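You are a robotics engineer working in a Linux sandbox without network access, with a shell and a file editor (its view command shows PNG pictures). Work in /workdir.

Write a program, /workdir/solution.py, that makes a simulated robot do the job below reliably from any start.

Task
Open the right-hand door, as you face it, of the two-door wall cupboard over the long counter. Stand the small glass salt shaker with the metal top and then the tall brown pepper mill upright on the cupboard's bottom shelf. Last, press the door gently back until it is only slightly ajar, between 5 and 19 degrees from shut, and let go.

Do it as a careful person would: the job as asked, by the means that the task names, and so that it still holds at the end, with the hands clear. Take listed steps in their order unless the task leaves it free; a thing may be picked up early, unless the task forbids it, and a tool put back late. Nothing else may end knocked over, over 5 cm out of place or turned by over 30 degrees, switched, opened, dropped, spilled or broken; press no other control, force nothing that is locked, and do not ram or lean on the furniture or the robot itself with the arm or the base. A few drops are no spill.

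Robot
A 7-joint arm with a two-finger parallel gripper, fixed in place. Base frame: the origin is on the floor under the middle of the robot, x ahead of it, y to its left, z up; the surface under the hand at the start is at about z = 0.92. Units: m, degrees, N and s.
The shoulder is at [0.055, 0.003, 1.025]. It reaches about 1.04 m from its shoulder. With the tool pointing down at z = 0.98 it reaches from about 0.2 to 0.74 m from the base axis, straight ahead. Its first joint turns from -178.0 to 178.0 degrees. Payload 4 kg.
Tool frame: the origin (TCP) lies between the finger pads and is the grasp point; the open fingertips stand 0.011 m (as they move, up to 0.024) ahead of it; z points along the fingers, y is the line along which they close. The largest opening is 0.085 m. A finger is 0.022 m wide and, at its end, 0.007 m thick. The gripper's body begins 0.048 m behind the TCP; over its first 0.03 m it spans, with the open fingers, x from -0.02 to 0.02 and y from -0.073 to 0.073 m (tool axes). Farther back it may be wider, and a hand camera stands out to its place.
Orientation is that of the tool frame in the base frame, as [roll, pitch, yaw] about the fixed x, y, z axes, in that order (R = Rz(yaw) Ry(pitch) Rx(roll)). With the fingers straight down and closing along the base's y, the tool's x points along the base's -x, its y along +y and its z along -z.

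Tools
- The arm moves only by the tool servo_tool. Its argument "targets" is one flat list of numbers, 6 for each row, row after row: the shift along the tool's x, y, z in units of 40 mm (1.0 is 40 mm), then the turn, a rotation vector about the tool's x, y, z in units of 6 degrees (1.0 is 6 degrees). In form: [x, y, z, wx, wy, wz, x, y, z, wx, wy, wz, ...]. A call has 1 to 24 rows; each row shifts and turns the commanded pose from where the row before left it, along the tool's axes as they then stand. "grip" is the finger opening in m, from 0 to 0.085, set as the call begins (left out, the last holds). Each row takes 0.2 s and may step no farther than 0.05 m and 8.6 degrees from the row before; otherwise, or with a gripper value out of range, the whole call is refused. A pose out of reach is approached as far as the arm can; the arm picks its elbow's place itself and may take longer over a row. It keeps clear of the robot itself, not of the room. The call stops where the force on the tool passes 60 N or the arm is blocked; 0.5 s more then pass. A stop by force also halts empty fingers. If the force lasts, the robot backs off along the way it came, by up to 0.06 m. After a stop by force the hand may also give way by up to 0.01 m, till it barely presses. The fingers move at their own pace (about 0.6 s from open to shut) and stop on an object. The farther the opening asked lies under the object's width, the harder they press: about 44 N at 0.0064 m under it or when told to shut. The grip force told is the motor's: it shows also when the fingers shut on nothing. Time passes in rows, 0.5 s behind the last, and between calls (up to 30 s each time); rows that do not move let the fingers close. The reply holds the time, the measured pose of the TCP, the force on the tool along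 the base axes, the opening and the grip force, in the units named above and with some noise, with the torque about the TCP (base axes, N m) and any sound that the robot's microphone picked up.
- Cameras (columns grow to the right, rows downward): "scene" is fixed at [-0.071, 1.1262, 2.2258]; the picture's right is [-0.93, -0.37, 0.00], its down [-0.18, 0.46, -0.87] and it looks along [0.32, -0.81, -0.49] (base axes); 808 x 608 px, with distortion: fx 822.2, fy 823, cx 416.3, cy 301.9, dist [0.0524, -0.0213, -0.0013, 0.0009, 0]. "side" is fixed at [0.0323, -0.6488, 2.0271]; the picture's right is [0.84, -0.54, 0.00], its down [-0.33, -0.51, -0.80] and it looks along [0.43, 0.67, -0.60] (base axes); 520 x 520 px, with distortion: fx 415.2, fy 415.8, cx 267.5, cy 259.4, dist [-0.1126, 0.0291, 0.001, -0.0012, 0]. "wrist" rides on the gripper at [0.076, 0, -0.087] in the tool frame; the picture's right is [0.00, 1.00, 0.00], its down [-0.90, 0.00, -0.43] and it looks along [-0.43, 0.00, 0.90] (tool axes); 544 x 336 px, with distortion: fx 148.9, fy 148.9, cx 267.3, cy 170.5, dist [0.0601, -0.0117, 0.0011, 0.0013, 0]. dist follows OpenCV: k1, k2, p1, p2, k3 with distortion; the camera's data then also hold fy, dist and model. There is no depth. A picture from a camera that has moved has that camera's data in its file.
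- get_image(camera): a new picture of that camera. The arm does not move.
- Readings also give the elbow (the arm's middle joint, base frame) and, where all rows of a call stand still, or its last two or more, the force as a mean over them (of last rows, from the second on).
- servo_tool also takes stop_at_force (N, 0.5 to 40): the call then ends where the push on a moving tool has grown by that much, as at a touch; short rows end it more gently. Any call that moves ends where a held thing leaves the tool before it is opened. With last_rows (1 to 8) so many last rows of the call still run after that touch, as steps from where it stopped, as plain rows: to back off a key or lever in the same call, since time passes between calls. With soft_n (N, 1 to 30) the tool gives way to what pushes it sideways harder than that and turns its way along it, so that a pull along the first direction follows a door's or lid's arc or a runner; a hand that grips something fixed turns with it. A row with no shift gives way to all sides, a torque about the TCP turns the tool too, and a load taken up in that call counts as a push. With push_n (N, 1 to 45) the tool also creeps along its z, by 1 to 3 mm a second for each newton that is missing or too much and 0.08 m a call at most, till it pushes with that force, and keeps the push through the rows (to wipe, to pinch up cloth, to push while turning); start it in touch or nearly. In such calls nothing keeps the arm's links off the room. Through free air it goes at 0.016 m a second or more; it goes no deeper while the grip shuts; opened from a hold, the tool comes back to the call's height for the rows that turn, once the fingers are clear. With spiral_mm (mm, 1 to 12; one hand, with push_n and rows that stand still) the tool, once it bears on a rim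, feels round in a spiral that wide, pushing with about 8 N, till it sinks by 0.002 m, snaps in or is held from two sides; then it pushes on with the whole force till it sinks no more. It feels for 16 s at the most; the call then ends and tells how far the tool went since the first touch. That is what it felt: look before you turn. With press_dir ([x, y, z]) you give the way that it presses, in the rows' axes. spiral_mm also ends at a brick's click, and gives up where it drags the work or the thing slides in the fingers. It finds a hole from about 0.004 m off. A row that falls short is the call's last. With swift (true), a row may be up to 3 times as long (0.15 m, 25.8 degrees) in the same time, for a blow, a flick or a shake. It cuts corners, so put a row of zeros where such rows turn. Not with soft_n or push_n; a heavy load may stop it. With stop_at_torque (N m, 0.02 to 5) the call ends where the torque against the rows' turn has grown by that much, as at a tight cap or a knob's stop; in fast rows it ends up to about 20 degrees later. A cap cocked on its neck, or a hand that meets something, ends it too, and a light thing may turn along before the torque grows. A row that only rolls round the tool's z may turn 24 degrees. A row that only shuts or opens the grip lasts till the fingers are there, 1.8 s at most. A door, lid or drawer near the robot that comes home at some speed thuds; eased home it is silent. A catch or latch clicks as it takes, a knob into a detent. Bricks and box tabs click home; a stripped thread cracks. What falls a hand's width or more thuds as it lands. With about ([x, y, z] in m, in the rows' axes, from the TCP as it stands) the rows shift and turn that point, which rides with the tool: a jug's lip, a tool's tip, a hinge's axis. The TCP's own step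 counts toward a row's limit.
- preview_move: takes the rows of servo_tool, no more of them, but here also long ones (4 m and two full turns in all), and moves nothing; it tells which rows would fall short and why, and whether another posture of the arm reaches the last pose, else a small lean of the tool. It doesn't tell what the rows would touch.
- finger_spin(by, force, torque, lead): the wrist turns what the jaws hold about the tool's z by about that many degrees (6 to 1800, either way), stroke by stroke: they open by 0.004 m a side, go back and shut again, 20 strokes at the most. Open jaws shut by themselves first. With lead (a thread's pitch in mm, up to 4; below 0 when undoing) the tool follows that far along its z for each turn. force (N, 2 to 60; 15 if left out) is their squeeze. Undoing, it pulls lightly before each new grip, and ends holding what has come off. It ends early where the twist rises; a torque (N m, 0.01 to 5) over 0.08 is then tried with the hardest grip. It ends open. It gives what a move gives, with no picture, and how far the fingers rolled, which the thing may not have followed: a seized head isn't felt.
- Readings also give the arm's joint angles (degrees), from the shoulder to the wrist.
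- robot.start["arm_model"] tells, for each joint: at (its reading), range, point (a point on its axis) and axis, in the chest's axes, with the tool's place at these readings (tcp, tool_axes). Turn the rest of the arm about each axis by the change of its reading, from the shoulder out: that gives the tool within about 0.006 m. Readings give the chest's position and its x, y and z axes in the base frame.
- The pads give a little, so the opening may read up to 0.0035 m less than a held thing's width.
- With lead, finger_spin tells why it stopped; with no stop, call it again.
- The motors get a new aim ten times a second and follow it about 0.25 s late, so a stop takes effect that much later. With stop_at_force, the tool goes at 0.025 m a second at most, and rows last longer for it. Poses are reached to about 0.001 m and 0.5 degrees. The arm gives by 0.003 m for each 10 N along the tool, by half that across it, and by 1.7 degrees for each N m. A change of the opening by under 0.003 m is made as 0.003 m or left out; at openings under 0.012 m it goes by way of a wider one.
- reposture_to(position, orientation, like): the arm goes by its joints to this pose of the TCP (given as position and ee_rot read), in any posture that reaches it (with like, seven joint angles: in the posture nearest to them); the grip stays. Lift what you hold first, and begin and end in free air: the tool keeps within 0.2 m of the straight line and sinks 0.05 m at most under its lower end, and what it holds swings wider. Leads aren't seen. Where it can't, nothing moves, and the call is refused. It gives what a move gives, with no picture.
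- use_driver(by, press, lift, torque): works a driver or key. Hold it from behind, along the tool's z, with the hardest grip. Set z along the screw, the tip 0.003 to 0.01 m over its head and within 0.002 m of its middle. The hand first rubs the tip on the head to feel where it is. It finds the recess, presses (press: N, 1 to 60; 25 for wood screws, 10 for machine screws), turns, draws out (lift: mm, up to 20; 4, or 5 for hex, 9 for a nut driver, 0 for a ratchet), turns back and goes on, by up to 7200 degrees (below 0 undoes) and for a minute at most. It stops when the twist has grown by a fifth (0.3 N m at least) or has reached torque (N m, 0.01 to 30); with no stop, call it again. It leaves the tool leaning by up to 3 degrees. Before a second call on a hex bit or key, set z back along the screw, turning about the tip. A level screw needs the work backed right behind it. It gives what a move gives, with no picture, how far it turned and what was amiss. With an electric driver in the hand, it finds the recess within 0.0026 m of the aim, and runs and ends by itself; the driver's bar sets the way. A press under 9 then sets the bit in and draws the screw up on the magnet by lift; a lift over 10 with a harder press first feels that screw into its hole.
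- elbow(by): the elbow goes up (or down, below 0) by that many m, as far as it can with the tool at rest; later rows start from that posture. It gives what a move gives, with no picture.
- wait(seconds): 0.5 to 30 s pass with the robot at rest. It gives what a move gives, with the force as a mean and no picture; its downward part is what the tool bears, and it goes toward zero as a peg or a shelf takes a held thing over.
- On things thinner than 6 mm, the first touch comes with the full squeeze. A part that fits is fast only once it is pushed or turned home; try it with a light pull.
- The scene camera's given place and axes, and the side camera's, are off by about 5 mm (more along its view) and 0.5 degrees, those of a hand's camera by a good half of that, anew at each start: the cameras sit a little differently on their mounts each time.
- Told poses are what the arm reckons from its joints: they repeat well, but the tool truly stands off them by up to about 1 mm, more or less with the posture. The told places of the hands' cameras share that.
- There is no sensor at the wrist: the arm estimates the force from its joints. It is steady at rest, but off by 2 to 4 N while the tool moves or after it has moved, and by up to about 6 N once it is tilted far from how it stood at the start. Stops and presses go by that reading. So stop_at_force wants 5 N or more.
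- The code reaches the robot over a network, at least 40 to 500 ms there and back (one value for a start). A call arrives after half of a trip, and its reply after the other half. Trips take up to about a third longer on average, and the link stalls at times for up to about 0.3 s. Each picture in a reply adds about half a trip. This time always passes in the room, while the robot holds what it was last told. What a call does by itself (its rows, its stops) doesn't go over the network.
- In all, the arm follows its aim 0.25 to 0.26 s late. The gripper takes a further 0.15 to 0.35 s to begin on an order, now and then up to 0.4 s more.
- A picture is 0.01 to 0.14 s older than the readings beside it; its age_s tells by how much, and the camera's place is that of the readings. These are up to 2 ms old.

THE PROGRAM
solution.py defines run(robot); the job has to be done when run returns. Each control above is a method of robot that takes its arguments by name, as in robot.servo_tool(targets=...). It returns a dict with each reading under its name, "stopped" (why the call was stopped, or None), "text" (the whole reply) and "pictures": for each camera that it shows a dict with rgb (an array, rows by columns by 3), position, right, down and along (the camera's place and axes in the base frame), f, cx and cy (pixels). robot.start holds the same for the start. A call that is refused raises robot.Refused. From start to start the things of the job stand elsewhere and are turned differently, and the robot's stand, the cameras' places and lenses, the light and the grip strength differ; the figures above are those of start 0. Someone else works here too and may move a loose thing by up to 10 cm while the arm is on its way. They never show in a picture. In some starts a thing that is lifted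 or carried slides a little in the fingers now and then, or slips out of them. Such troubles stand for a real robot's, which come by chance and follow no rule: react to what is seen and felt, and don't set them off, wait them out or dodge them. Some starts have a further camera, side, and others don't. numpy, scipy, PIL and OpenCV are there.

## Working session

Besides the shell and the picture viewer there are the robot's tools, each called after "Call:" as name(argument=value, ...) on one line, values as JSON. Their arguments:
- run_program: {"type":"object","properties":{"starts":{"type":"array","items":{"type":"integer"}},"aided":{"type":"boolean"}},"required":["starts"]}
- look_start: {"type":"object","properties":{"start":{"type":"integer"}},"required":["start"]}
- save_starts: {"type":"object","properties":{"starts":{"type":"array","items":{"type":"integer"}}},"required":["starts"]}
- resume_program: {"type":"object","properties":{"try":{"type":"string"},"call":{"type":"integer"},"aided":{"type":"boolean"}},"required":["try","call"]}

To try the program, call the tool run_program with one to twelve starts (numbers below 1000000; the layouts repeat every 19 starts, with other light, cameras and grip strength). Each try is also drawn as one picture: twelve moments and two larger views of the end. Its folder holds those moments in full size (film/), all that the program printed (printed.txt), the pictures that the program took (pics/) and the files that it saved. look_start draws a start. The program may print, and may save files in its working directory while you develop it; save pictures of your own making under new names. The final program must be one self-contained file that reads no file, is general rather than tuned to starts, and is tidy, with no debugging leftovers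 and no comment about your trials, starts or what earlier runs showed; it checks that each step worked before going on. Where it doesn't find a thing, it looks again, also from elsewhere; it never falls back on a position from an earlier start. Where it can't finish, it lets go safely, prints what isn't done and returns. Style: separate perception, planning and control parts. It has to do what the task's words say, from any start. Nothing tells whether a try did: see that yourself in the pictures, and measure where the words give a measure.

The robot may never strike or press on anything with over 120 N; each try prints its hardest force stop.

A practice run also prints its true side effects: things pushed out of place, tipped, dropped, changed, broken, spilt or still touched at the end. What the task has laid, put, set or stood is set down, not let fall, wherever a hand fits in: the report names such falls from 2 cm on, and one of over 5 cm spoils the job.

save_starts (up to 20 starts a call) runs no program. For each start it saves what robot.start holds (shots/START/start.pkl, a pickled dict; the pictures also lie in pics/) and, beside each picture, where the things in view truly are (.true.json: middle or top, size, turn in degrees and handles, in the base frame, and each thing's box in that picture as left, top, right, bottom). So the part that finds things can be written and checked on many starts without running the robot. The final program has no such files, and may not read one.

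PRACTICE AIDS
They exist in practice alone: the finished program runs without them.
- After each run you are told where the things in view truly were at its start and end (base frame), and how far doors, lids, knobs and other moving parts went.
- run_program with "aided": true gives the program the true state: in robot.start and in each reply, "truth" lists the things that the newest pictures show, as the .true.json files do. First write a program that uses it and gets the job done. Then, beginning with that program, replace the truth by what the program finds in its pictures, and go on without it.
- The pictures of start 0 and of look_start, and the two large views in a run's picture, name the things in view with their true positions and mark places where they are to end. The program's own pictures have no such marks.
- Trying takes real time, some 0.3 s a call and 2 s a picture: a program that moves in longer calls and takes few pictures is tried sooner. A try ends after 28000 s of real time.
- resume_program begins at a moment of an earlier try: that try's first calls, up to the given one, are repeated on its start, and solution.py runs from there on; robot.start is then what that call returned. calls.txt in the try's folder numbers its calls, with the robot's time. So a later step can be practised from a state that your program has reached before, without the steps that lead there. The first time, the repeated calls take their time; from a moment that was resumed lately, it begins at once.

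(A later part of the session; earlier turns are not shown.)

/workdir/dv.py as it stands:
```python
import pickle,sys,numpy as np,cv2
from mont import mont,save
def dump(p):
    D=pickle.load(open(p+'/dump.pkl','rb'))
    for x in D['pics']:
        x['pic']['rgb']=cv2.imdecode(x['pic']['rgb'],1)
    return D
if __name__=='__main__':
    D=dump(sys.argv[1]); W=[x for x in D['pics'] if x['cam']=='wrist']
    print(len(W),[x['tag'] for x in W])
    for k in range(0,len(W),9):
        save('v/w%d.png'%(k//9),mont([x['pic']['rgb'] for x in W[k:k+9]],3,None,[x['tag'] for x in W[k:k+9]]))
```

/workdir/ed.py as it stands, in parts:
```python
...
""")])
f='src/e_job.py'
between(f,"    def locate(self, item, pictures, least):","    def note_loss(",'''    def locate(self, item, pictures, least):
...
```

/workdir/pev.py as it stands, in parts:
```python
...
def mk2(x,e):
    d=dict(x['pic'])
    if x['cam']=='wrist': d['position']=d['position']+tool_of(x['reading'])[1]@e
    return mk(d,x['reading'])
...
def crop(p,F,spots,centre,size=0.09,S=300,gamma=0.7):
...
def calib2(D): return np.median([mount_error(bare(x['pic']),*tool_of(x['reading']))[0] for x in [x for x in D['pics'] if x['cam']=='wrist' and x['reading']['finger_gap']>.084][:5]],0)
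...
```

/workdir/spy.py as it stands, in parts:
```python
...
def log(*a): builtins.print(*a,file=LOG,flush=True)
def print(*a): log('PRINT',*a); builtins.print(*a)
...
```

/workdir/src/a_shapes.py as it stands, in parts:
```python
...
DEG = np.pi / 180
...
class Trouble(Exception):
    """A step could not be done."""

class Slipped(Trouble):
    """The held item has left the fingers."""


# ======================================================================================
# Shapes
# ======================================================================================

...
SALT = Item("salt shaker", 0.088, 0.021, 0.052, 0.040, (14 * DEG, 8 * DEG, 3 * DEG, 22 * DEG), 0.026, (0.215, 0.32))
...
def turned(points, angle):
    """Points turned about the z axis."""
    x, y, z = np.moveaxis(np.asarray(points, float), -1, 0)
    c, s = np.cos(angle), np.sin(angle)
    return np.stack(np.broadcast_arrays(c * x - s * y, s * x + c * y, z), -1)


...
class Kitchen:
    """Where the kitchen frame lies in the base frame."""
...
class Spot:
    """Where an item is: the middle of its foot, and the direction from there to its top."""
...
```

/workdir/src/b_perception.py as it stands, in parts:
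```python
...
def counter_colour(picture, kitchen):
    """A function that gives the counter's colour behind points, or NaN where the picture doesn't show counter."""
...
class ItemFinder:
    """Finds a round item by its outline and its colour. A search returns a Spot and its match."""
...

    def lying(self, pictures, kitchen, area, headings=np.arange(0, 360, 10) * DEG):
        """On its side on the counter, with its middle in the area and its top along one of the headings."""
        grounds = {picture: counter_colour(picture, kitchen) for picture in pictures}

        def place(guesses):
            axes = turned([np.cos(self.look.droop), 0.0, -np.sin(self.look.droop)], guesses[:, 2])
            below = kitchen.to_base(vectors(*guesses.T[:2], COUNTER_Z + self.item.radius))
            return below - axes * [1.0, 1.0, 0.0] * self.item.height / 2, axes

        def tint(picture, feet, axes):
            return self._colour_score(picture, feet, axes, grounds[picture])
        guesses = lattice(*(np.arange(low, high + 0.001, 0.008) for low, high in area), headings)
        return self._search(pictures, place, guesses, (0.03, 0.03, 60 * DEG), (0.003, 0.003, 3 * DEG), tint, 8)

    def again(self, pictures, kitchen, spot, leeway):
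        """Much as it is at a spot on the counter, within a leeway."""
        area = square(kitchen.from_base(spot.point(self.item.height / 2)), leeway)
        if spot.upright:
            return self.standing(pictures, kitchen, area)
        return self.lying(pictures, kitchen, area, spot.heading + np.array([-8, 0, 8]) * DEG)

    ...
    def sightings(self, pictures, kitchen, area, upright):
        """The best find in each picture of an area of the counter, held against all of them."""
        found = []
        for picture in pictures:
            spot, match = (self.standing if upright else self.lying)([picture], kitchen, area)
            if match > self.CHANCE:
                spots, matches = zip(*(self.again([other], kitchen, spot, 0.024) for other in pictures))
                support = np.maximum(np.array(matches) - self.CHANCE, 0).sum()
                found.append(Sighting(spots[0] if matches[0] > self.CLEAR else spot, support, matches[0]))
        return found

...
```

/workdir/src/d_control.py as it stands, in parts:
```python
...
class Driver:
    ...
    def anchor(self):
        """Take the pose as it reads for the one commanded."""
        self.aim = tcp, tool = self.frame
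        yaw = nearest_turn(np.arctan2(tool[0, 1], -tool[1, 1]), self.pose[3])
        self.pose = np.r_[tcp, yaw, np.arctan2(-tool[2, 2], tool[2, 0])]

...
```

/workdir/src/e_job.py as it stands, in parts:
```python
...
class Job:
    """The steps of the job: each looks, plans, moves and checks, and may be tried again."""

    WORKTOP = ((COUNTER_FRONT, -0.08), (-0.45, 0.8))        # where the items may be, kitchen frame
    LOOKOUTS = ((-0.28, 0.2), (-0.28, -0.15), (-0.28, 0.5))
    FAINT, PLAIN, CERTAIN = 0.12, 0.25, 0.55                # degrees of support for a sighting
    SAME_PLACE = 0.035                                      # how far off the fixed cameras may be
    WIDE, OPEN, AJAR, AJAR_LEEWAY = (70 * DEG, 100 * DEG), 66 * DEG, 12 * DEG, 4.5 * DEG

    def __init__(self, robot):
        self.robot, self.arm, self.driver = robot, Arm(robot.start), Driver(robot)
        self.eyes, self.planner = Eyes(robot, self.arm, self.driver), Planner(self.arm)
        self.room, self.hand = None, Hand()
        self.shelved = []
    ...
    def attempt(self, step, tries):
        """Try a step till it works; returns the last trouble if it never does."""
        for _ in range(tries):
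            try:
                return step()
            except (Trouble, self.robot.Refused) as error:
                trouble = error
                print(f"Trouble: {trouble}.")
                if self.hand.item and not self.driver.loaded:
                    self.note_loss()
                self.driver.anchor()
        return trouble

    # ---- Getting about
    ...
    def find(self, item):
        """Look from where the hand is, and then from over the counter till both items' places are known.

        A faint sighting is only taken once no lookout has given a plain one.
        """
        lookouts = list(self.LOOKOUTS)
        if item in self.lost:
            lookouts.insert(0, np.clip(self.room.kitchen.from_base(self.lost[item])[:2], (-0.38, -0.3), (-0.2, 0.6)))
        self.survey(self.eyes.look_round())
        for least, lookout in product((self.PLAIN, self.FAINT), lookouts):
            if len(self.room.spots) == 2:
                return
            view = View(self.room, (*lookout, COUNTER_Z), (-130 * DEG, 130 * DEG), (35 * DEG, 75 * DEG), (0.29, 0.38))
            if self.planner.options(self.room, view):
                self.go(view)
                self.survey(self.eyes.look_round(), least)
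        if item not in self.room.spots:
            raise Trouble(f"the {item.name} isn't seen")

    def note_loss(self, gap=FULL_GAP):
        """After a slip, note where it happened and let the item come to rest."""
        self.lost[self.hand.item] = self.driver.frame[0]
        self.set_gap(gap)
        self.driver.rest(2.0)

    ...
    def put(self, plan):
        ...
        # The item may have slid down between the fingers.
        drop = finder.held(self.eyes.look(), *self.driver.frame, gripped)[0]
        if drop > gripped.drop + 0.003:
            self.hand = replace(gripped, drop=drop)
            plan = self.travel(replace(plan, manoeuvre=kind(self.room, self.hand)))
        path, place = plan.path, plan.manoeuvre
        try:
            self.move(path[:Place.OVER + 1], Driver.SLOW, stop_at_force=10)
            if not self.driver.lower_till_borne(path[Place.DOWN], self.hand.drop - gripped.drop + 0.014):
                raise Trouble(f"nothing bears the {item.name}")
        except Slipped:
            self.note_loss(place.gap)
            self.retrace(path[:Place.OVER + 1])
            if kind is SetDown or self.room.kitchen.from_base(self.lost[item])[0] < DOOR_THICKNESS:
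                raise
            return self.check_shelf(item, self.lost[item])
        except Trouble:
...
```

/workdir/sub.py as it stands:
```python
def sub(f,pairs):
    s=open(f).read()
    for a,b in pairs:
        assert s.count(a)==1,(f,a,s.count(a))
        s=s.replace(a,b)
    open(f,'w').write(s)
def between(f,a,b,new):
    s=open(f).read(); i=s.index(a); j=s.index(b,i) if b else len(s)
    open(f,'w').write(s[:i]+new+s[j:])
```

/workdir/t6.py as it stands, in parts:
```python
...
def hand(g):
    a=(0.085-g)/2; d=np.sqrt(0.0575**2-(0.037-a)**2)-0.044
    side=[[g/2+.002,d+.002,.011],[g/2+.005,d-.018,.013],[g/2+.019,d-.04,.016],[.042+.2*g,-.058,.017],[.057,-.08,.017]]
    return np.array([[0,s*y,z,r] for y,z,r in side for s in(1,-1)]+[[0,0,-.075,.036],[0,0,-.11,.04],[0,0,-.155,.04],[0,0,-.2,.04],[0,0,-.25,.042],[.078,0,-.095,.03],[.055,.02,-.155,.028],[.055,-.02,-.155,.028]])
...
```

```bash
cd /workdir && sed -n 361,714p src/c_planning.py; cat spy.py
```

```text
    SURFACE = COUNTER_Z

    def __init__(self, room, hand):
        super().__init__(room, hand)
        self.others = [spot.point(item.height / 2) for item, spot in room.spots.items()]
        self.bounds = ((-0.34, -0.22), (-0.2, 0.5), (-np.pi, np.pi), (0.0, 0.0))

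    def path(self, choice):
        poses = drawn_back(self.down(choice), np.r_[np.zeros(self.DOWN + 1), 0.04, 0.08, 0.1, 0.1])
        poses[..., 2] += [0.15, 0.12, 0.095, 0.07, 0.045, 0.02, 0.0, 0.0, 0.0, 0.0, 0.0]
        poses[..., -2:, 2] += [0.5, 1.0] * np.maximum(Grasp.HIGH_Z - poses[..., -1:, 2], 0)
        return poses

    def dislike(self, choice):
        points = self.down(choice)[:, 0, :3]
        crowding = sum(np.maximum(0.25 - np.linalg.norm(points - other, axis=1), 0) for other in self.others)
        return 20.0 * (crowding + np.maximum(np.abs(np.linalg.norm(points[:, :2], axis=1) - 0.5) - 0.05, 0))


@dataclass
class Plan:
    """A way to a manoeuvre, and the choice made for it."""
    cost: float
    manoeuvre: Manoeuvre
    choice: np.ndarray
    legs: np.ndarray            # rows: a pose to go straight to, then a height for the elbow (or NaN)
    last: np.ndarray            # the posture at the manoeuvre's end
    origin: int = 0             # which of the given beginnings it sets out from

    @property
    def path(self):
        return self.manoeuvre.path(self.choice)


@dataclass
class Trials:
    """Many motions rehearsed side by side. One that fails gets an infinite cost."""
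    q: np.ndarray
    pose: np.ndarray
    cost: np.ndarray
    origin: np.ndarray
    legs: np.ndarray            # a tuple of them for each trial
    tries: np.ndarray           # how often a search has gone on from each

    @classmethod
    def begin(cls, postures, poses, costs=0.0):
        q, poses = np.atleast_2d(postures, poses)
        legs, zeros = np.empty(len(q), object), np.zeros(len(q))
        legs.fill(())
        return cls(q.copy(), poses.copy(), zeros + costs, np.arange(len(q)), legs, zeros)

    def __getitem__(self, index):
        return Trials(*(values[index] for values in vars(self).values()))

    def __add__(self, other):
        return Trials(*map(np.concatenate, zip(vars(self).values(), vars(other).values())))

    @property
    def alive(self):
        return np.isfinite(self.cost)

    def thinned(self):
        """The cheapest of each group of trials that end in much the same posture."""
        order = np.argsort(self.cost)
        return self[order[np.unique(np.round(self.q[order] / 0.45), axis=0, return_index=True)[1]]]


class Rehearsal:
    """Works out what the arm will do on its way to a manoeuvre and in it, and what that costs."""

    LEAST_GAP, TRAVEL_GAP, GOOD_GAP = 0.006, 0.018, 0.035
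    LEAST_SLACK, TRAVEL_SLACK = 5 * DEG, 10 * DEG

    def __init__(self, arm, room, hand, manoeuvre, postures):
        self.arm, self.room, self.hand, self.manoeuvre = arm, room, hand, manoeuvre
        self.clearance = Clearance(room, hand, aloft=True)
        self.effort = 2.0 if hand.item else 1.0
        # A way may begin in a tighter spot than it would choose.
        self.least_gaps = np.minimum(self.TRAVEL_GAP, self.clearance(arm.forward(postures)).min(0) - 0.003)
        self.least_slack = min(self.TRAVEL_SLACK, arm.slack(postures).min() - 2 * DEG)

    def _step(self, trials, index, q, poses, clearance, door=None, travelling=True):
        """Move some trials on to poses near by; returns how strained they are there."""
        q, links, error, ease = self.arm.solve(q, poses, 2)
        gaps, slack = clearance(links, door), self.arm.slack(q)
        good = (error < 0.002) & (ease > 0.02) & (np.abs(q - trials.q[index]).max(1) < 25 * DEG)
        if travelling:
            good &= (gaps > self.least_gaps).all(1) & (slack > self.least_slack)
            gaps = gaps - 0.015
        else:
            good &= (gaps.min(1) > self.LEAST_GAP) & (slack > self.LEAST_SLACK)
        trials.q[index], trials.pose[index] = q, poses
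        trials.cost[index[~good]] = np.inf
        return (((np.maximum(self.GOOD_GAP - gaps, 0) / 0.02) ** 3).sum(1)
                + (np.maximum(22 * DEG - slack, 0) / (10 * DEG)) ** 2
                + (np.maximum(0.08 - ease, 0) / 0.03) ** 2)

    def travel(self, trials, legs):
        """Add a leg to each trial."""
        for k, leg in enumerate(legs):
            trials.legs[k] += (leg,)
        self._glide(trials, legs[:, :5])
        self._swivel(trials, legs[:, 5])

    def _glide(self, trials, ends):
        begins, span = trials.pose.copy(), ends - trials.pose
        trials.cost += self.effort * (travel_cost(span) + 0.1)
        counts = np.ceil(np.maximum(np.linalg.norm(span[:, :3], axis=1) / 0.045,
                                    np.linalg.norm(span[:, 3:], axis=1) / (9 * DEG)))
        for step in range(1, int(counts.max()) + 1):
            index = np.flatnonzero(trials.alive & (counts >= step))
            if not len(index):
                break
            poses = begins[index] + span[index] * (step / counts[index, None])
            strain = self._step(trials, index, trials.q[index], poses, self.clearance)
            strain += np.maximum(-poses[:, 0], 0) / 0.03        # the hand keeps in front of the robot
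            if self.hand.item:      # a load is carried over the free strip rather than the floor or the cooking things
                depth = self.room.kitchen.from_base(poses[:, :3])[:, 0]
                strain += np.maximum(COUNTER_FRONT + 0.15 - depth, 0) / 0.05 + np.maximum(depth - CLUTTER_FRONT + 0.1, 0) / 0.1
            trials.cost[index] += 0.15 * strain

    def _swivel(self, trials, heights):
        index = np.flatnonzero(trials.alive & np.isfinite(heights))
        trials.cost[index] += 0.25 * self.effort
        for _ in range(24):
            height, direction, rate = self.arm.swivel(trials.q[index])
            rise = heights[index] - height
            busy = np.abs(rise) > 0.004
            trials.cost[index[busy & (rate < 0.008)]] = np.inf
            busy &= trials.alive[index]
            index, turn = index[busy], np.clip(rise[busy] / rate[busy], -0.2, 0.2)
            if not len(index):
                return
            moved = trials.q[index] + turn[:, None] * direction[busy]
            strain = self._step(trials, index, moved, trials.pose[index], self.clearance)
            trials.cost[index] += 0.15 * strain + 0.2 * self.effort * np.abs(turn)
        trials.cost[index] = np.inf

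    def perform(self, trials, choices, begin=0):
        """Let each trial do the manoeuvre with its choice, from a step on."""
        paths, doors = self.manoeuvre.path(choices), self.manoeuvre.doors(choices)
        worst = np.zeros(len(choices))
        for step, stage in list(enumerate(self.manoeuvre.stages(self.room)))[begin:]:
            index = np.flatnonzero(trials.alive)
            if not len(index):
                break
            strain = self._step(trials, index, trials.q[index], paths[index, step], Clearance(*stage),
                                None if doors is None else doors[index, step], travelling=False)
            trials.cost[index] += strain / paths.shape[1]
            worst[index] = np.maximum(worst[index], strain)
        trials.cost += 0.5 * worst + self.manoeuvre.dislike(choices)


def travel_cost(span):
    return np.linalg.norm(span[..., :3], axis=-1) + 0.25 * np.linalg.norm(span[..., 3:5], axis=-1)


class Planner:
    """Chooses how to do a manoeuvre and how to get there, by rehearsing many ways."""

    JOINT_WEIGHTS = np.array([1.0, 1.2, 0.7, 1.0, 0.5, 0.7, 0.35])
    PATIENCE, MOST_GROWTHS = 3, 40
    FAIR_TRAVEL, REGRIP_COST = 8.0, 7.0
    VIA_SPREAD, HIGHEST_VIA = np.array([0.12, 0.12, 0.12, 0.5, 0.35]), 1.85

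    def __init__(self, arm):
        self.arm = arm
        self.random = np.random.default_rng(0)

    def options(self, room, manoeuvre, count=1800):
        """Good ways to do a manoeuvre from unlike postures, however the arm got there; the best first."""
        low, high = np.array(manoeuvre.bounds).T
        hand = manoeuvre.stages(room)[0][1]
        rehearsal = Rehearsal(self.arm, room, hand, manoeuvre, self.arm.rest[None])
        arrival = rehearsal.clearance
        found = []
        for spread in (0.0, 0.2, 0.1):
            if found:
                parents = self.random.choice(found, count // 3)
                choices = self.random.normal([option.choice for option in parents], spread * (high - low))
                choices = np.clip(choices, low, high)
                seeds = self.random.normal([option.first for option in parents], 2 * spread)
            else:
                choices = self.random.uniform(low, high, (count, len(low)))
                seeds = self.random.uniform(*self.arm.limits.T, (count, 7))
            poses = manoeuvre.path(choices)[:, 0]
            first, links, _, _ = self.arm.solve(seeds, poses, 16)
            can_arrive = (arrival(links).min(1) > Rehearsal.TRAVEL_GAP) & (self.arm.slack(first) > Rehearsal.TRAVEL_SLACK)
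            trials = Trials.begin(first, poses, np.where(can_arrive, 0.0, np.inf))
            rehearsal.perform(trials, choices)
            found += [Option(*row) for row in zip(trials.cost, choices, first) if np.isfinite(row[0])]
            found = self._unlike(found, lambda option: option.first, 24)
        return found

    @staticmethod
    def _unlike(candidates, posture, most):
        kept = []
        for candidate in sorted(candidates, key=lambda candidate: candidate.cost):
            if all(np.abs(posture(candidate) - posture(other)).max() > 0.7 for other in kept):
                kept.append(candidate)
                if len(kept) == most:
                    break
        return kept

    def plans(self, room, hand, manoeuvre, options, starts, count=700):
        """Plans that end in unlike postures, the best first. starts are the Trials to set out from."""
        if not options:
            return []
        rehearsal = Rehearsal(self.arm, room, hand, manoeuvre, starts.q)
        tree, found, thrift = starts + starts[:0], [], 1.0
        for growth in range(self.MOST_GROWTHS):
            found += self._finish(rehearsal, self._aim(rehearsal, tree, options, thrift, count))
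            best = min([plan.cost for plan in found], default=np.inf)
            if best < starts.cost.min() + options[0].cost + rehearsal.effort * (0.5 + 0.4 * growth):
                break
            tree += self._advance(rehearsal, self._aim(rehearsal, tree, options, thrift, count))
            if not found and growth >= self.PATIENCE:       # a long way round will have to do
                tree, thrift = tree + self._roam(rehearsal, tree, count), 0.7 * thrift
            tree = tree.thinned()
        found = self._unlike(found, lambda plan: plan.last, 8)
        for spread in (0.6, 0.4, 0.2) * (1 if thrift == 1 else 3) if found else ():
            best = found[0]
            shorter = [replace(best, legs=np.delete(best.legs, k, 0)) for k in range(len(best.legs) - 1)]
            for plan in [best] + shorter:
                found += self._vary(rehearsal, starts, plan, spread, count // (3 if plan is best else 12))
            found = self._unlike(found, lambda plan: plan.last, 8)
        return found

    def _aim(self, rehearsal, tree, options, thrift, count):
        """Promising pairs of a trial and an option: the trials, and the choices, poses and postures."""
        choices, firsts = (np.array([getattr(option, name) for option in options]) for name in ("choice", "first"))
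        goals = np.repeat(rehearsal.manoeuvre.path(choices)[None, :, 0], len(tree.q), 0)
        goals[..., 3] = nearest_turn(goals[..., 3], tree.pose[:, None, 3])
        costs = (thrift * (tree.cost[:, None] + [option.cost for option in options])
                 + 0.4 * np.sqrt(tree.tries / 4)[:, None] + rehearsal.effort * travel_cost(goals - tree.pose[:, None])
                 + 0.8 * np.linalg.norm((firsts - tree.q[:, None]) * self.JOINT_WEIGHTS, axis=2))
        odds = 1.0 / (0.7 + costs - costs.min()).ravel() ** 4
        trial, option = np.unravel_index(self.random.choice(odds.size, count, p=odds / odds.sum()), costs.shape)
        np.add.at(tree.tries, trial, 1)
        goals = goals[trial, option]
        turn = goals[:, 3] - tree.pose[trial, 3]
        goals[:, 3] -= 2 * np.pi * np.sign(turn) * (self.random.random(count) < 0.5 * np.abs(turn) / np.pi - 0.1)
        return tree[trial], choices[option], goals, firsts[option]

    def _advance(self, rehearsal, aims):
        """Trials that go one leg farther, about towards the manoeuvre."""
        trials, _, goals, _ = aims
        share = self.random.uniform(-0.6, 1.0, (len(goals), 1))
        share = np.where(self.random.random(goals.shape) < (0, 0, 0, 0.3, 0.3), self.random.uniform(-0.6, 1.4, goals.shape), share)
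        return self._branch(rehearsal, trials, trials.pose + np.clip(share, 0, 1) * (goals - trials.pose))

    def _roam(self, rehearsal, tree, count):
        """Trials that go one leg farther in any direction, mostly from where few have been."""
        _, cells, crowds = np.unique(np.round(tree.q[:, :3] / 0.45), axis=0, return_inverse=True, return_counts=True)
        odds = 1.0 / crowds[cells.ravel()] ** 2
        trials = tree[self.random.choice(odds.size, count, p=odds / odds.sum())]
        return self._branch(rehearsal, trials, trials.pose)

    def _branch(self, rehearsal, trials, poses):
        """Those of the trials that get to somewhere near the poses, some with a change of the elbow's height."""
        count = len(poses)
        vias = self.random.normal(poses, self.random.uniform(0.2, 2.0, (count, 1)) * self.VIA_SPREAD)
        vias[:, 2] = np.minimum(vias[:, 2], self.HIGHEST_VIA)
        stay = self.random.random(count) < 0.1
        vias[stay] = trials.pose[stay]
        heights = self.arm.swivel(trials.q)[0] + self.random.normal(0, 0.1, count)
        heights[~stay & (self.random.random(count) < 0.6)] = np.nan
        rehearsal.travel(trials, np.c_[self._level(rehearsal.hand, vias, trials.pose), heights])
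        trials.tries[:] = 0
        return trials[trials.alive]

    @staticmethod
    def _level(hand, poses, before):
        """The poses with a held item about upright, or at least no less so than before."""
        if hand.item:
            poses[..., 4] = np.clip(poses[..., 4], hand.dip - 12 * DEG, np.maximum(hand.dip + 12 * DEG, before[..., 4]))
        return poses

    def _finish(self, rehearsal, aims):
        """Plans in which the trials go straight on to the manoeuvre."""
        trials, choices, goals, firsts = aims
        choices = self._jitter(rehearsal.manoeuvre, choices, 0.25 * self.random.random((len(goals), 1)) ** 2)
        heights = self.random.normal(self.arm.swivel(firsts)[0], 0.02)
        heights[self.random.random(len(goals)) < 0.5] = np.nan
        return self._conclude(rehearsal, trials, np.c_[goals, heights], choices)

    def _jitter(self, manoeuvre, choices, spread):
        low, high = np.array(manoeuvre.bounds).T
        return np.clip(self.random.normal(choices, spread * (high - low)), low, high)

    def _conclude(self, rehearsal, trials, legs, choices):
        """Plans from trials with a last leg, which is bent to end where the manoeuvre begins."""
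        goals = rehearsal.manoeuvre.path(choices)[:, 0]
        goals[:, 3] = nearest_turn(goals[:, 3], legs[:, 3])
        rehearsal.travel(trials, np.c_[goals, legs[:, 5]])
        rehearsal.perform(trials, choices)
        return [Plan(trials.cost[k], rehearsal.manoeuvre, choices[k], np.array(trials.legs[k]), trials.q[k],
                     trials.origin[k]) for k in np.flatnonzero(trials.alive)]

    def _vary(self, rehearsal, starts, plan, spread, count):
        """Plans much like the given one; the first that is tried is the plan itself."""
        spread = spread * np.linspace(0, 1, count)[:, None]
        trials = starts[np.full(count, plan.origin)]
        legs = self.random.normal(plan.legs, spread[:, None] * np.r_[self.VIA_SPREAD, 0.1])
        for k in range(len(plan.legs) - 1):
            rehearsal.travel(trials, self._level(rehearsal.hand, legs[:, k], trials.pose))
        return self._conclude(rehearsal, trials, legs[:, -1], self._jitter(plan.manoeuvre, plan.choice, spread / 2))

    def _ways(self, room, item, dips, put):
        """Pairs of a pick and a put that the arm can do, each with its options and after its least cost."""
        ways = []
        for first in (Pick(room, item, dip) for dip in dips):
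            second = put(room.without(item), first.hand)
            options = self.options(room, first)
            onward = options and self.options(room.without(item), second)
            if onward:
                ways.append((options[0].cost + onward[0].cost, first, options, second, onward))
        return sorted(ways, key=lambda way: way[0])

    def handling(self, room, item, start, aside=False):
        """Plans to pick an item, and to put it on the shelf or else aside, where it can be gripped better.

        For an item that has to be slid free first, the second plan is None.
        """
        best, best_cost = None, np.inf
        direct = item.dips if room.spots[item].upright else item.dips + Pick.RISING_DIPS
        kinds = ((() if aside else direct, Place, 0.0), (item.dips[:2] + Pick.STEEP_DIPS, SetDown, self.REGRIP_COST))
        for dips, put, bother in kinds:
            for least, first, options, second, onward in self._ways(room, item, dips, put):
                if best_cost < least + bother + self.FAIR_TRAVEL:
                    break
                picks = self.plans(room, Hand(), first, options, start)
                ends = picks and Trials.begin(*zip(*[(plan.last, plan.path[-1], plan.cost) for plan in picks]))
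                puts = picks and self.plans(room.without(item), first.hand, second, onward, ends)
                if puts and puts[0].cost + bother < best_cost:
                    best, best_cost = (picks[puts[0].origin], puts[0]), puts[0].cost + bother
            if best_cost < self.REGRIP_COST + self.FAIR_TRAVEL:
                break
        return best or (self._freeing(room, item, start), None)

    def _freeing(self, room, item, start):
        """A plan to slide an item that can't be picked out from among the cooking things."""
        for drag in (Drag(room, item, brush) for brush in Drag.BRUSHES):
            if not drag.spot.upright and abs(drag.inward(drag.point)) > 0.05:
                plans = self.plans(room, Hand(), drag, self.options(room, drag), start)
                if plans:
                    return plans[0]
        raise Trouble(f"there is no way to take the {item.name} from where it is")

    def review(self, room, hand, plan, start, count=1):
        """The plan, or with count > 1 the best one like it, as it goes from start; None if it fails."""
        rehearsal = Rehearsal(self.arm, room, hand, plan.manoeuvre, start.q)
        found = self._vary(rehearsal, start, replace(plan, origin=0), 0.2, count)
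        return min(found, key=lambda plan: plan.cost, default=None)


# ---- practice harness (not part of the final program)
import pickle,time,traceback,builtins
np.set_printoptions(precision=3,suppress=True,linewidth=220)
LOG=open('log.txt','w')
def log(*a): builtins.print(*a,file=LOG,flush=True)
def print(*a): log('PRINT',*a); builtins.print(*a)
class Spy:
    def __init__(s,r):
        s.r=r; s.start=dict(r.start); s.Refused=r.Refused; s.log=[]; s.pics=[]; s.truth={}; s.tr(r.start); s.last=r.start; s.tag='start'; s.job=None; s.lifts=0
        if NOSIDE is True or (NOSIDE==2 and int(abs(r.start['joint angles'][0])*10+.5)%2): s.start['pictures']={k:v for k,v in r.start['pictures'].items() if k!='side'}
        for c,p in r.start['pictures'].items(): s.keep(c,p,r.start)
    def tr(s,o):
        for x in o.get('truth') or []: s.truth[x['name']]=x
    def keep(s,cam,p,o):
        p=dict(p); p['rgb']=cv2.imencode('.png',p['rgb'])[1]
        s.pics.append(dict(cam=cam,pic=p,tag=s.tag,truth=dict(s.truth),seen=[x['name'] for x in o.get('truth') or []],reading={k:v for k,v in s.last.items() if k not in('pictures','truth')},call=len(s.log),kitchen=s.job and s.job.room and tuple(vars(s.job.room.kitchen).values()),hand=s.job and (s.job.hand.item and s.job.hand.item.name,s.job.hand.dip,s.job.hand.drop)))
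    def __getattr__(s,n):
        def f(**kw):
            s.tag='/'.join(x.name for x in traceback.extract_stack() if x.name in vars(Job) and x.name not in('do','attempt','go','move','__init__'))
            try: o=getattr(s.r,n)(**kw)
            except s.Refused as e: log('  REFUSED',n,e); raise
            s.tr(o); oo={k:v for k,v in o.items() if k not in('pictures','truth')}; s.log.append((n,kw,oo,s.tag))
            if n=='get_image': s.keep(kw['camera'],o['pictures'][kw['camera']],o); log('  %d pic %s %s'%(len(s.log),kw['camera'],s.tag))
            else:
                s.last=o
                log('  %d %s t%.0f'%(len(s.log),n[:5],o['t']),s.tag.split('/')[-1],'r%d'%(len(kw.get('targets',[]))//6),{k:round(v,3) for k,v in kw.items() if k!='targets'} or '',o['position'],'F',o['force'],'g',o['finger_gap'],o['finger_force'],np.round(o['joint angles']).astype(int),(o['stopped'] or '')[:70],o.get('heard',''))
            return o
        return f
def true(it):
    t=SPY.truth.get(it.name); return t and (t['centre'],t.get('tilt'))
def wrap(cls,name,show):
    raw=vars(cls)[name]; f=getattr(cls,name)
    def g(*a,**k):
        t=time.time(); r=f(*a,**k); m=show(r,*a,**k)
        if m: log('*',name,m,'%.1fs'%(time.time()-t))
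        return r
    setattr(cls,name,staticmethod(g) if isinstance(raw,classmethod) else g)
def kerr(K):
    d=SPY.truth.get('right pantry cupboard door')
    if not d: return np.array([K.x,K.y,K.yaw/DEG])
    if not hasattr(Spy,'K'):
        piv=np.array(d['pivot']); h=np.array(d['handles'][0])-piv; Spy.K=Kitchen(piv[0],piv[1],np.radians(5*round(np.degrees(np.arctan2(h[1],h[0])-np.arctan2(0.362,-0.038))/5)))
    return 'err',np.r_[(Spy.K.from_base(K.to_base([-0.038,0.362,0]))-[-0.038,0.362,0])[:2]*1000,(K.yaw-Spy.K.yaw)/DEG].round(1)
def sp(it,s): return '%s %s %s true %s'%(it.name[:4],s.point(it.height/2),'up' if s.upright else 'lie%.0f'%np.degrees(np.arctan2(s.axis[1],s.axis[0])),true(it))
def pl(p): return p and '%s c%.1f L%d E%d %s'%(type(p.manoeuvre).__name__,p.cost,len(p.legs),np.isfinite(p.legs[:,5]).sum(),p.choice)
wrap(CupboardFinder,'kitchen',lambda r,*a:'%s m%.2f'%(kerr(r[0]),r[1]))
wrap(CupboardFinder,'refined',lambda r,*a:'%s m%.2f'%(kerr(r[0]),r[1]))
wrap(CupboardFinder,'door',lambda r,p,*a:'%.1f m%.2f n%d true %s'%(r[0]/DEG,r[1],len(p),SPY.truth.get('right pantry cupboard door',{}).get('now')))
wrap(Job,'locate',lambda r,j,it,p,least:'sup%.2f close%.2f %s'%(r.support,r.close,sp(it,r.spot)) if r else '%s NONE %s'%(it.name,true(it)))
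for n in('standing','again'): wrap(ItemFinder,n,lambda r,f,*a:'m%.2f %s'%(r[1],sp(f.item,r[0])) if traceback.extract_stack()[-3].name in vars(Job) else None)
wrap(ItemFinder,'held',lambda r,f,p,tcp,tool,h:'drop %.4f m%.2f was %.4f true %s'%(*r,h.drop,true(f.item) and (round(tcp[2]-true(f.item)[0][2]+f.item.height/2,4),true(f.item)[1])))
wrap(Planner,'handling',lambda r,*a:'style %.3f %s | %s'%(r[0].manoeuvre.style,pl(r[0]),pl(r[1])))
wrap(Job,'plan',lambda r,*a:pl(r))
wrap(Planner,'review',lambda r,s,room,h,p,st,n:'n%d %.1f -> %s'%(n,p.cost,pl(r)) if n>1 or not r else None)
_put=Job.put
def put(j,plan):
    SPY.lifts+=1
    if SPY.lifts in DROPS:
        rng=np.random.default_rng(int(SPY.start['joint angles'][0]*10+9999)+SPY.lifts)
        K=j.room.kitchen; k=K.from_base(j.driver.pose[:3]); inw=np.r_[turned([1.,0,0],K.yaw),0,0]
        j.driver.glide(j.driver.pose+[0,0,1.07-k[2],0,max(0.9-j.driver.pose[4],0.)]+(-.29-k[0])*inw,0.02)
        log('FORCED DROP'); j.driver.loaded=False; j.driver.glide(j.driver.pose+.07*inw,0.018,grip=0.085); j.driver.glide(j.driver.pose+[0,0,.1,0,0],0.02); raise Slipped('forced drop')
    return _put(j,plan)
Job.put=put
def run(robot):
    global SPY
    SPY=Spy(robot); t=time.time()
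    try: SPY.job=Job(SPY); SPY.job.do()
    except Exception: log(traceback.format_exc()); raise
    finally: pickle.dump(dict(log=SPY.log,pics=SPY.pics),open('dump.pkl','wb')); log('real %.0f s'%(time.time()-t))
```

```bash
cd /workdir && cp -r src src_bak5 && cat s2.py && cat pev.py | head -60 && head -20 o1.txt && wc -l o1.txt
```

```text
from pev import *
import re
ItemFinder.lying0=ItemFinder.lying
for d in sorted(glob.glob('runs/01[1-9]*')):
    try: D=dump(d); e=calib2(D)
    except Exception as ex: continue
    L=open(d+'/log.txt').read().split('\n')
    W=[x for x in D['pics'] if x['cam']=='wrist' and x['tag'].endswith('grip_item')]
    for b in W:
        k=[i for i,l in enumerate(L) if l.startswith('  %d pic'%(b['call']))][0]; m=re.match(r'\* again m(\S+) (\w+) \[(.*?)\] lie(\S+) true (.*)',L[k+1])
        if not m: continue
        it=SALT if m[2]=='salt' else PEPPER; c=np.array(m[3].split(),float); ax=turned([1,0,-.04],float(m[4])*DEG)
        T=b['truth'].get(it.name); t=np.array(T['centre']) if T else c
        P=mk2(b,e); K=Kitchen(*b['kitchen']); F=ItemFinder(it); sp=Spot(c-ax*it.height/2,ax)
        cc=counter_colour
        s1,m1=F.again([P],K,sp,0.03)
        counter_colour=lambda *a:None
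        s,m2=F.again([P],K,sp,0.03); counter_colour=cc
        ed=F._edge_score(P,s.foot[None],s.axis[None],Picture.FINE)[0]
        print('edge %.2f plain %.2f err %5.1f | wary %.2f err %5.1f'%(ed,m2,np.linalg.norm((s.point(it.height/2)-t)[:2])*1000,m1,np.linalg.norm((s1.point(it.height/2)-t)[:2])*1000),d[5:],b['call'],it.name[:4],flush=True)
import os; os.environ['OMP_NUM_THREADS']='1'
import sys,time,glob
exec(open('src/a_shapes.py').read()+open('src/b_perception.py').read())
cv2.setNumThreads(1)
from cam import load,truth,kframe
from dv import dump
from mont import mont,save
np.set_printoptions(precision=3,suppress=True,linewidth=220)
IDS=[0,1,2]+list(range(4,22))+list(range(23,41))
ARM=Arm(load(0))
def mk(data,reading):
    b=Body(Hand(reading['finger_gap'])); c=b.centres(ARM.forward(np.radians(reading['joint angles'])[None]))[0]
    p=Picture(data,c,b.radii); p.data=data; return p
def kerr(K,T):
    T=Kitchen(*T); d=T.from_base(K.to_base([-0.038,0.362,0]))-[-0.038,0.362,0]; return np.r_[d[:2]*1000,np.degrees(K.yaw-T.yaw)].round(1)
RUNS=sorted(glob.glob('runs/007*'))
def tool_of(r): return np.array(r['position']),Rotation.from_euler('xyz',r['ee_rot'],degrees=True).as_matrix()
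def bare(data): return Picture(data,np.array([[9.,9,9]]),np.array([0.01]))
def calib(D):
    return np.mean([mount_error(bare(x['pic']),*tool_of(x['reading']))[0] for x in D['pics'] if x['cam']=='wrist' and x['tag'].split()[0] in('start','cupboard')],0)
def mk2(x,e):
    d=dict(x['pic'])
    if x['cam']=='wrist': d['position']=d['position']+tool_of(x['reading'])[1]@e
    return mk(d,x['reading'])
def stand(F,P,K,z=0.92,xs=(-.44,-.1),ys=(-.45,.8),count=6):
    def score(g,scale):
        feet=K.to_base(np.c_[g,np.full(len(g),z)]); ax=np.tile(UP,(len(g),1))
        return sum(F.score(p,feet,ax,scale) for p in P)
    g=lattice(np.arange(*xs,0.006),np.arange(*ys,0.006)); sc=in_batches(lambda b:score(b,Picture.COARSE),g)
    return sorted([climb(lambda b:score(b,Picture.FINE),x,(0.003,0.003)) for x in peaks(g,sc,0.025,count)],key=lambda f:-f[1])
def rep(fits,t):
    d=[np.linalg.norm(f[0][:2]-t[:2]) for f in fits]; good=[(f,dd) for f,dd in zip(fits,d) if dd<0.03]; bad=[f for f,dd in zip(fits,d) if dd>=0.03]
    a='%4.1fmm %.2f'%(good[0][1]*1000,good[0][0][1]) if good else '   none    '
    return a+'/%.2f'%(bad[0][1] if bad else 0)+('!' if d[0]>0.03 else ' ')
from cam import proj
def crop(p,F,spots,centre,size=0.09,S=300,gamma=0.7):
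    c=p.data; uv=proj(c,centre)
    if not np.isfinite(uv).all(): return np.zeros((S,S,3),np.uint8)
    r=size*c['f']/((centre-c['position'])@c['along']); s=S/2/r
    M=np.array([[s,0,S/2-s*uv[0]],[0,s,S/2-s*uv[1]]]); im=cv2.warpAffine((255*(c['rgb']/255.)**gamma).astype(np.uint8),M,(S,S),flags=cv2.INTER_CUBIC)
    for sp,col in zip(spots,((0,255,0),(255,0,0),(255,255,0))):
        for pts,_ in F.outline(sp.foot[None],sp.axis[None],p.position):
            for q in proj(c,pts[0]):
                if np.isfinite(q).all(): cv2.circle(im,tuple((M@np.r_[q,1]).round().astype(int).tolist()),1,col,-1)
    return im

AREA=((-.44,-.08),(-.45,.8))
def near(t,r): return ((max(t[0]-r,-.44),t[0]+r),(t[1]-r,t[1]+r))
def er(f,it,x): return '%5.1f %.2f'%(np.linalg.norm(f[0].point(it.height/2)-x[it.name]['centre'])*1000,f[1])
def calib2(D): return np.median([mount_error(bare(x['pic']),*tool_of(x['reading']))[0] for x in [x for x in D['pics'] if x['cam']=='wrist' and x['reading']['finger_gap']>.084][:5]],0)
def pairs(pattern):
    "HIGH and NEAR wrist pictures of each pick"
    for d in sorted(glob.glob(pattern)):
        D=dump(d); e=calib2(D); W=[x for x in D['pics'] if x['cam']=='wrist']
        for a,b in zip(W,W[1:]):
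            if b['tag'].endswith('grip_item'):
                tcp=np.array(b['reading']['position']); it=min((SALT,PEPPER),key=lambda i:np.linalg.norm((tcp+.06*tool_of(b['reading'])[1][:,2])-b['truth'][i.name]['centre']))
                yield d,it,mk2(a,e),mk2(b,e),Kitchen(*b['kitchen']),b['truth'][it.name],b
edge 0.19 plain 0.38 err  22.0 | wary 0.38 err  22.0 019_start100 67 salt
edge 0.20 plain 0.42 err  31.5 | wary 0.42 err  31.5 014_start66 93 salt
edge 0.24 plain 0.38 err   6.4 | wary 0.38 err   6.4 014_start74 56 salt
edge 0.26 plain 0.37 err   2.1 | wary 0.37 err   2.1 019_start100 51 salt
edge 0.26 plain 0.59 err   1.7 | wary 0.59 err   1.7 015_start82 51 salt
edge 0.28 plain 0.49 err   3.2 | wary 0.49 err   3.2 019_start100 96 salt
edge 0.28 plain 0.58 err   1.9 | wary 0.58 err   1.9 015_start69 53 salt
edge 0.28 plain 0.66 err   1.3 | wary 0.66 err   1.3 019_start95 49 salt
edge 0.29 plain 0.65 err   2.2 | wary 0.65 err   2.2 016_start76 63 salt
edge 0.29 plain 0.68 err   0.4 | wary 0.68 err   0.4 014_start66 74 salt
edge 0.30 plain 0.61 err   3.2 | wary 0.61 err   3.2 014_start70 48 salt
edge 0.30 plain 0.62 err   2.8 | wary 0.62 err   2.8 016_start85 67 salt
edge 0.30 plain 0.70 err   1.4 | wary 0.70 err   1.4 019_start94 51 salt
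edge 0.30 plain 0.70 err   2.6 | wary 0.70 err   2.6 016_start76 49 salt
edge 0.31 plain 0.33 err   0.7 | wary 0.33 err   0.7 017_start92 101 pepp
edge 0.31 plain 0.66 err   3.4 | wary 0.66 err   3.4 016_start85 51 salt
edge 0.31 plain 0.68 err   0.3 | wary 0.68 err   0.3 015_start66 81 salt
edge 0.31 plain 0.70 err   3.1 | wary 0.70 err   3.1 016_start83 47 salt
edge 0.31 plain 0.70 err   3.5 | wary 0.70 err   3.5 016_start84 52 salt
edge 0.31 plain 0.71 err   2.4 | wary 0.71 err   2.4 016_start84 84 salt
56 o1.txt
```

```bash
cd /workdir && cat > /tmp/e1.py <<'EOF'
from sub import *
sub('src/b_perception.py',[
('''    def lying(self, pictures, kitchen, area, headings=np.arange(0, 360, 10) * DEG):
        """On its side on the counter, with its middle in the area and its top along one of the headings."""
        grounds = {picture: counter_colour(picture, kitchen) for picture in pictures}
''','''    def lying(self, pictures, kitchen, area, headings=np.arange(0, 360, 10) * DEG, wary=True):
        """On its side on the counter, with its middle in the area and its top along one of the headings.

        A wary search wants bare counter around the item, so as not to take a part of something else for it.
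        """
        grounds = {picture: counter_colour(picture, kitchen) if wary else None for picture in pictures}
'''),
('''    def again(self, pictures, kitchen, spot, leeway):''','''    def again(self, pictures, kitchen, spot, leeway, wary=False):'''),
('''spot.heading + np.array([-8, 0, 8]) * DEG)''','''spot.heading + np.array([-8, 0, 8]) * DEG, wary)'''),
('''self.again([other], kitchen, spot, 0.024) for other''','''self.again([other], kitchen, spot, 0.024, wary=True) for other'''),
])
sub('src/a_shapes.py',[('''class Slipped(Trouble):
    """The held item has left the fingers."""
''','''class Slipped(Trouble):
    """The held item has left the fingers."""


class Missing(Trouble):
    """An item isn't seen from any of the lookouts."""
''')])
sub('src/e_job.py',[
('''        for _ in range(tries):
            try:
                return step()
            except (Trouble, self.robot.Refused) as error:
                trouble = error
                print(f"Trouble: {trouble}.")
                if self.hand.item and not self.driver.loaded:
                    self.note_loss()
                self.driver.anchor()
        return trouble
''','''        troubles = []
        while len(troubles) < tries and sum(isinstance(trouble, Missing) for trouble in troubles) < self.SEARCHES:
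            try:
                return step()
            except (Trouble, self.robot.Refused) as trouble:
                print(f"Trouble: {trouble}.")
                troubles.append(trouble)
                if self.hand.item and not self.driver.loaded:
                    self.note_loss()
                self.driver.anchor()
        return troubles[-1]
'''),
('''raise Trouble(f"the {item.name} isn't seen")''','''raise Missing(f"the {item.name} isn't seen")'''),
('''    FAINT, PLAIN, CERTAIN''','''    SEARCHES = 2                                            # how often the lookouts are gone through in vain
    FAINT, PLAIN, CERTAIN'''),
('gripped.drop + 0.014)','gripped.drop + 0.03)'),
])
EOF
python /tmp/e1.py
sed -i 's/        s1,m1=F.again(\[P\],K,sp,0.03)/        s1,m1=F.again([P],K,sp,0.03,True)/; /counter_colour=lambda/d; s/; counter_colour=cc//' s2.py
(time python s2.py > o2.txt) 2>&1 | tail -3; sort o2.txt | head -14; echo; sort -k6 -n o2.txt | tail -6
```

```text
real	0m46.141s
user	0m44.070s
sys	0m1.918s
edge 0.20 plain 0.42 err  31.5 | wary 0.42 err  31.5 014_start66 93 salt
edge 0.25 plain 0.54 err  45.7 | wary 0.38 err   6.4 014_start74 56 salt
edge 0.26 plain 0.60 err   1.6 | wary 0.37 err   2.1 019_start100 51 salt
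edge 0.26 plain 0.65 err   1.4 | wary 0.59 err   1.7 015_start82 51 salt
edge 0.28 plain 0.61 err   3.2 | wary 0.49 err   3.2 019_start100 96 salt
edge 0.28 plain 0.67 err   1.3 | wary 0.66 err   1.3 019_start95 49 salt
edge 0.29 plain 0.65 err   1.7 | wary 0.58 err   1.9 015_start69 53 salt
edge 0.29 plain 0.68 err   0.4 | wary 0.68 err   0.4 014_start66 74 salt
edge 0.30 plain 0.66 err   2.8 | wary 0.62 err   2.8 016_start85 67 salt
edge 0.30 plain 0.67 err   3.2 | wary 0.61 err   3.2 014_start70 48 salt
edge 0.30 plain 0.70 err   1.4 | wary 0.70 err   1.4 019_start94 51 salt
edge 0.30 plain 0.70 err   2.8 | wary 0.70 err   2.6 016_start76 49 salt
edge 0.31 plain 0.55 err   0.6 | wary 0.33 err   0.7 017_start92 101 pepp
edge 0.31 plain 0.68 err   3.8 | wary 0.66 err   3.4 016_start85 51 salt

edge 0.35 plain 0.71 err   3.4 | wary 0.66 err   3.4 016_start77 94 salt
edge 0.31 plain 0.70 err   3.5 | wary 0.70 err   3.5 016_start84 52 salt
edge 0.31 plain 0.68 err   3.8 | wary 0.66 err   3.4 016_start85 51 salt
edge 0.32 plain 0.72 err   5.1 | wary 0.62 err   5.1 014_start75 52 salt
edge 0.20 plain 0.42 err  31.5 | wary 0.42 err  31.5 014_start66 93 salt
edge 0.25 plain 0.54 err  45.7 | wary 0.38 err   6.4 014_start74 56 salt
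```

```bash
cd /workdir && cat > s4.py <<'EOF'
from pev import *
import re
ims=[]
for d,call in (('runs/014_start66',93),('runs/014_start74',56),('runs/019_start100',67)):
    d=glob.glob(d+'*')[0]; D=dump(d); e=calib2(D)
    L=open(d+'/log.txt').read().split('\n')
    b=[x for x in D['pics'] if x['call']==call][0]
    k=[i for i,l in enumerate(L) if l.startswith('  %d pic'%(b['call']))][0]; m=re.match(r'\* again m(\S+) (\w+) \[(.*?)\] lie(\S+) true (.*)',L[k+1])
    print('\n'.join(x[:200] for x in L[k-12:k+6])); print()
    it=SALT; c=np.array(m[3].split(),float); ax=turned([1,0,-.04],float(m[4])*DEG)
    P=mk2(b,e); K=Kitchen(*b['kitchen']); F=ItemFinder(it); sp=Spot(c-ax*it.height/2,ax)
    s1,m1=F.again([P],K,sp,0.03,True); s,m2=F.again([P],K,sp,0.03)
    print(b['truth'].get(it.name))
    ims.append(crop(P,F,[s,s1],c,0.12,420))
cv2.imwrite('v/x.png',np.hstack(ims)[...,::-1])
EOF
python s4.py
```

```text
  85 servo t240 travel r21  [0.2398, -0.2762, 1.2114] F [0.5, 0.6, -1.5] g 0.0853 0.1 [ 73  10 154  86 -18  92  52]  
  86 servo t243 travel r9  [0.3479, -0.4182, 1.1208] F [-2.1, 0.6, -1.5] g 0.0853 0.1 [111 -35 138  53  33 106  56]  
  87 pic wrist stow/take
  88 pic scene stow/take
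  89 pic side stow/take
* locate sup0.87 close0.55 salt [ 0.333 -0.421  0.938] lie10 true ([0.319, -0.426, 0.939], 93) 14.3s
* locate sup1.61 close0.87 pepp [ 0.394 -0.611  1.01 ] up true ([0.395, -0.614, 1.01], 0) 1.7s
* review n1 4.4 -> None 0.0s
* review n250 4.4 -> Pick c4.5 L1 E0 [0.175 0.03  0.126 1.755 0.055] 0.1s
  90 servo t253 travel r2  [0.3544, -0.4176, 1.106] F [-0.2, -1.4, 0.2] g 0.0853 0.1 [110 -36 139  54  31 104  49]  
  91 servo t254 set_gap r4 {'grip': 0.07} [0.3544, -0.4176, 1.106] F [-0.2, -1.2, 0.2] g 0.07 0.1 [110 -36 139  54  31 104  49]  
  92 servo t257 grip_item r9  [0.3481, -0.4181, 1.009] F [-0.4, -1.0, -0.9] g 0.07 0.1 [103 -36 138  72  28  85  46]  
  93 pic wrist stow/take/grip_item
* again m0.48 salt [ 0.32  -0.424  0.938] lie12 true ([0.319, -0.426, 0.939], 93) 0.2s
* again m0.47 salt [ 0.32  -0.426  0.938] lie17 true ([0.319, -0.426, 0.939], 93) 0.1s
  94 servo t261 grip_item r13 {'stop_at_force': 10} [0.3273, -0.4226, 0.9473] F [0.6, 0.0, -1.2] g 0.07 0.2 [100 -37 138  82  31  74  51]  
  95 servo t263 grip_item r4 {'grip': 0.0} [0.3273, -0.4226, 0.9474] F [1.0, 0.2, -1.0] g 0.0394 44.7 [100 -37 138  82  31  74  51]  
  96 servo t266 lift r11  [0.357, -0.4229, 1.1029] F [-1.2, -1.9, -3.4] g 0.0394 44.7 [106 -35 136  56  29 100  56]  

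{'name': 'salt shaker', 'centre': [0.319, -0.426, 0.939], 'size': [0.042, 0.042, 0.088], 'yaw': -72.0, 'tilt': 93, 'foot_top_z': [0.908, 0.969]}
* review n1 4.6 -> None 0.0s
* review n250 4.6 -> Pick c3.7 L1 E0 [-2.701  0.084  0.13   2.073  0.   ] 0.2s
  48 servo t146 travel r24  [0.1074, -0.3799, 1.135] F [0.0, 0.4, 1.0] g 0.0852 0.1 [ 42 -24 102  79  20  97 -69]  
  49 servo t148 travel r6  [0.1339, -0.3225, 1.1616] F [0.7, 0.8, 0.7] g 0.0852 0.0 [ 26 -24 100  82  -5  99 -82]  
  50 pic wrist stow/take
  51 pic scene stow/take
  52 pic side stow/take
* locate sup0.43 close0.44 salt [ 0.248 -0.267  0.938] lie-161 true ([0.241, -0.271, 0.939], 93) 6.5s
* locate sup1.67 close0.88 pepp [ 0.3   -0.488  1.01 ] up true ([0.3, -0.489, 1.01], 0) 0.9s
  53 servo t157 travel r2  [0.1344, -0.3049, 1.1599] F [-0.3, 0.6, 0.7] g 0.0852 0.0 [ 14 -18  95  88 -11  95 -80]  
  54 servo t159 set_gap r4 {'grip': 0.07} [0.1341, -0.3048, 1.1599] F [-0.1, 0.7, 0.5] g 0.0704 0.1 [ 14 -18  95  88 -11  95 -80]  
  55 servo t162 grip_item r13  [0.1906, -0.2846, 0.9824] F [-0.1, 0.7, 1.3] g 0.0704 0.1 [ 26 -48 110 116 -12  61 -69]  
  56 pic wrist stow/take/grip_item
* again m0.33 salt [ 0.276 -0.254  0.938] lie-166 true ([0.241, -0.271, 0.939], 93) 0.0s
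  57 servo t168 retrace r24  [0.1377, -0.3035, 1.1468] F [0.0, 1.1, 0.3] g 0.0704 0.1 [ 15 -20  96  90 -11  93 -81]  
  58 servo t169 retrace r2  [0.1344, -0.3051, 1.1597] F [-0.1, 0.8, 1.0] g 0.0704 0.0 [ 14 -18  96  88 -10  95 -81]  
PRINT Trouble: the salt shaker is no longer in front of the hand.
  59 servo t171 set_gap r4 {'grip': 0.085} [0.1346, -0.3049, 1.1598] F [0.7, 0.8, 1.3] g 0.0852 0.0 [ 14 -18  96  88 -10  95 -81]  

{'name': 'salt shaker', 'centre': [0.241, -0.271, 0.939], 'size': [0.042, 0.042, 0.088], 'yaw': -67.0, 'tilt': 93, 'foot_top_z': [0.907, 0.97]}
  60 pic side stow/take/find
* locate sup0.92 close0.51 salt [0.329 0.087 0.938] lie-27 true ([0.327, 0.087, 0.939], 93) 9.3s
* locate sup1.04 close0.38 pepp [0.229 0.016 1.01 ] up true ([0.226, 0.015, 1.01], 0) 1.0s
* handling style 0.140 Pick c3.6 L1 E0 [-0.478 -0.017  0.122  1.499  0.   ] | Place c8.6 L1 E0 [0.1   0.32  0.319 0.   ] 9.2s
  61 servo t230 travel r2  [0.3584, 0.0721, 1.1598] F [-1.8, -0.5, -0.7] g 0.0847 0.0 [  4  -3 -11  88   2  92 -42]  
  62 pic wrist stow/take
  63 pic scene stow/take
  64 pic side stow/take
* locate sup0.75 close0.34 salt [0.328 0.085 0.938] lie-27 true ([0.327, 0.087, 0.939], 93) 8.9s
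* locate sup0.97 close0.32 pepp [0.23  0.015 1.01 ] up true ([0.226, 0.015, 1.01], 0) 1.0s
  65 servo t243 set_gap r4 {'grip': 0.07} [0.358, 0.0722, 1.1596] F [-2.0, -0.6, -0.2] g 0.0699 0.0 [  4  -3 -12  88   2  92 -42]  
  66 servo t247 grip_item r12  [0.3461, 0.0777, 1.0089] F [1.0, -2.0, 0.9] g 0.0699 0.1 [  1   8  -9 106  -5  74 -35]  
  67 pic wrist stow/take/grip_item
* again m0.37 salt [0.307 0.095 0.938] lie-26 true ([0.327, 0.087, 0.939], 93) 0.1s
* again m0.23 salt [0.311 0.094 0.938] lie-26 true ([0.327, 0.087, 0.939], 93) 0.0s
  68 servo t252 grip_item r12 {'stop_at_force': 10} [0.3176, 0.0898, 0.946] F [0.5, -0.5, 1.4] g 0.0699 0.0 [  2  10 -10 118  -6  62 -36]  
  69 servo t254 grip_item r4 {'grip': 0.0} [0.3179, 0.09, 0.9467] F [-0.6, -0.7, 0.8] g 0.0391 28.5 [  2  10 -10 118  -6  62 -36]  
  70 servo t258 lift r14  [0.317, 0.0905, 1.1559] F [0.8, -0.9, -0.8] g 0.0391 28.7 [  2   1  -9  87  -7 101 -39]  

{'name': 'salt shaker', 'centre': [0.327, 0.087, 0.939], 'size': [0.042, 0.042, 0.088], 'yaw': 58.0, 'tilt': 93, 'foot_top_z': [0.907, 0.97]}
```

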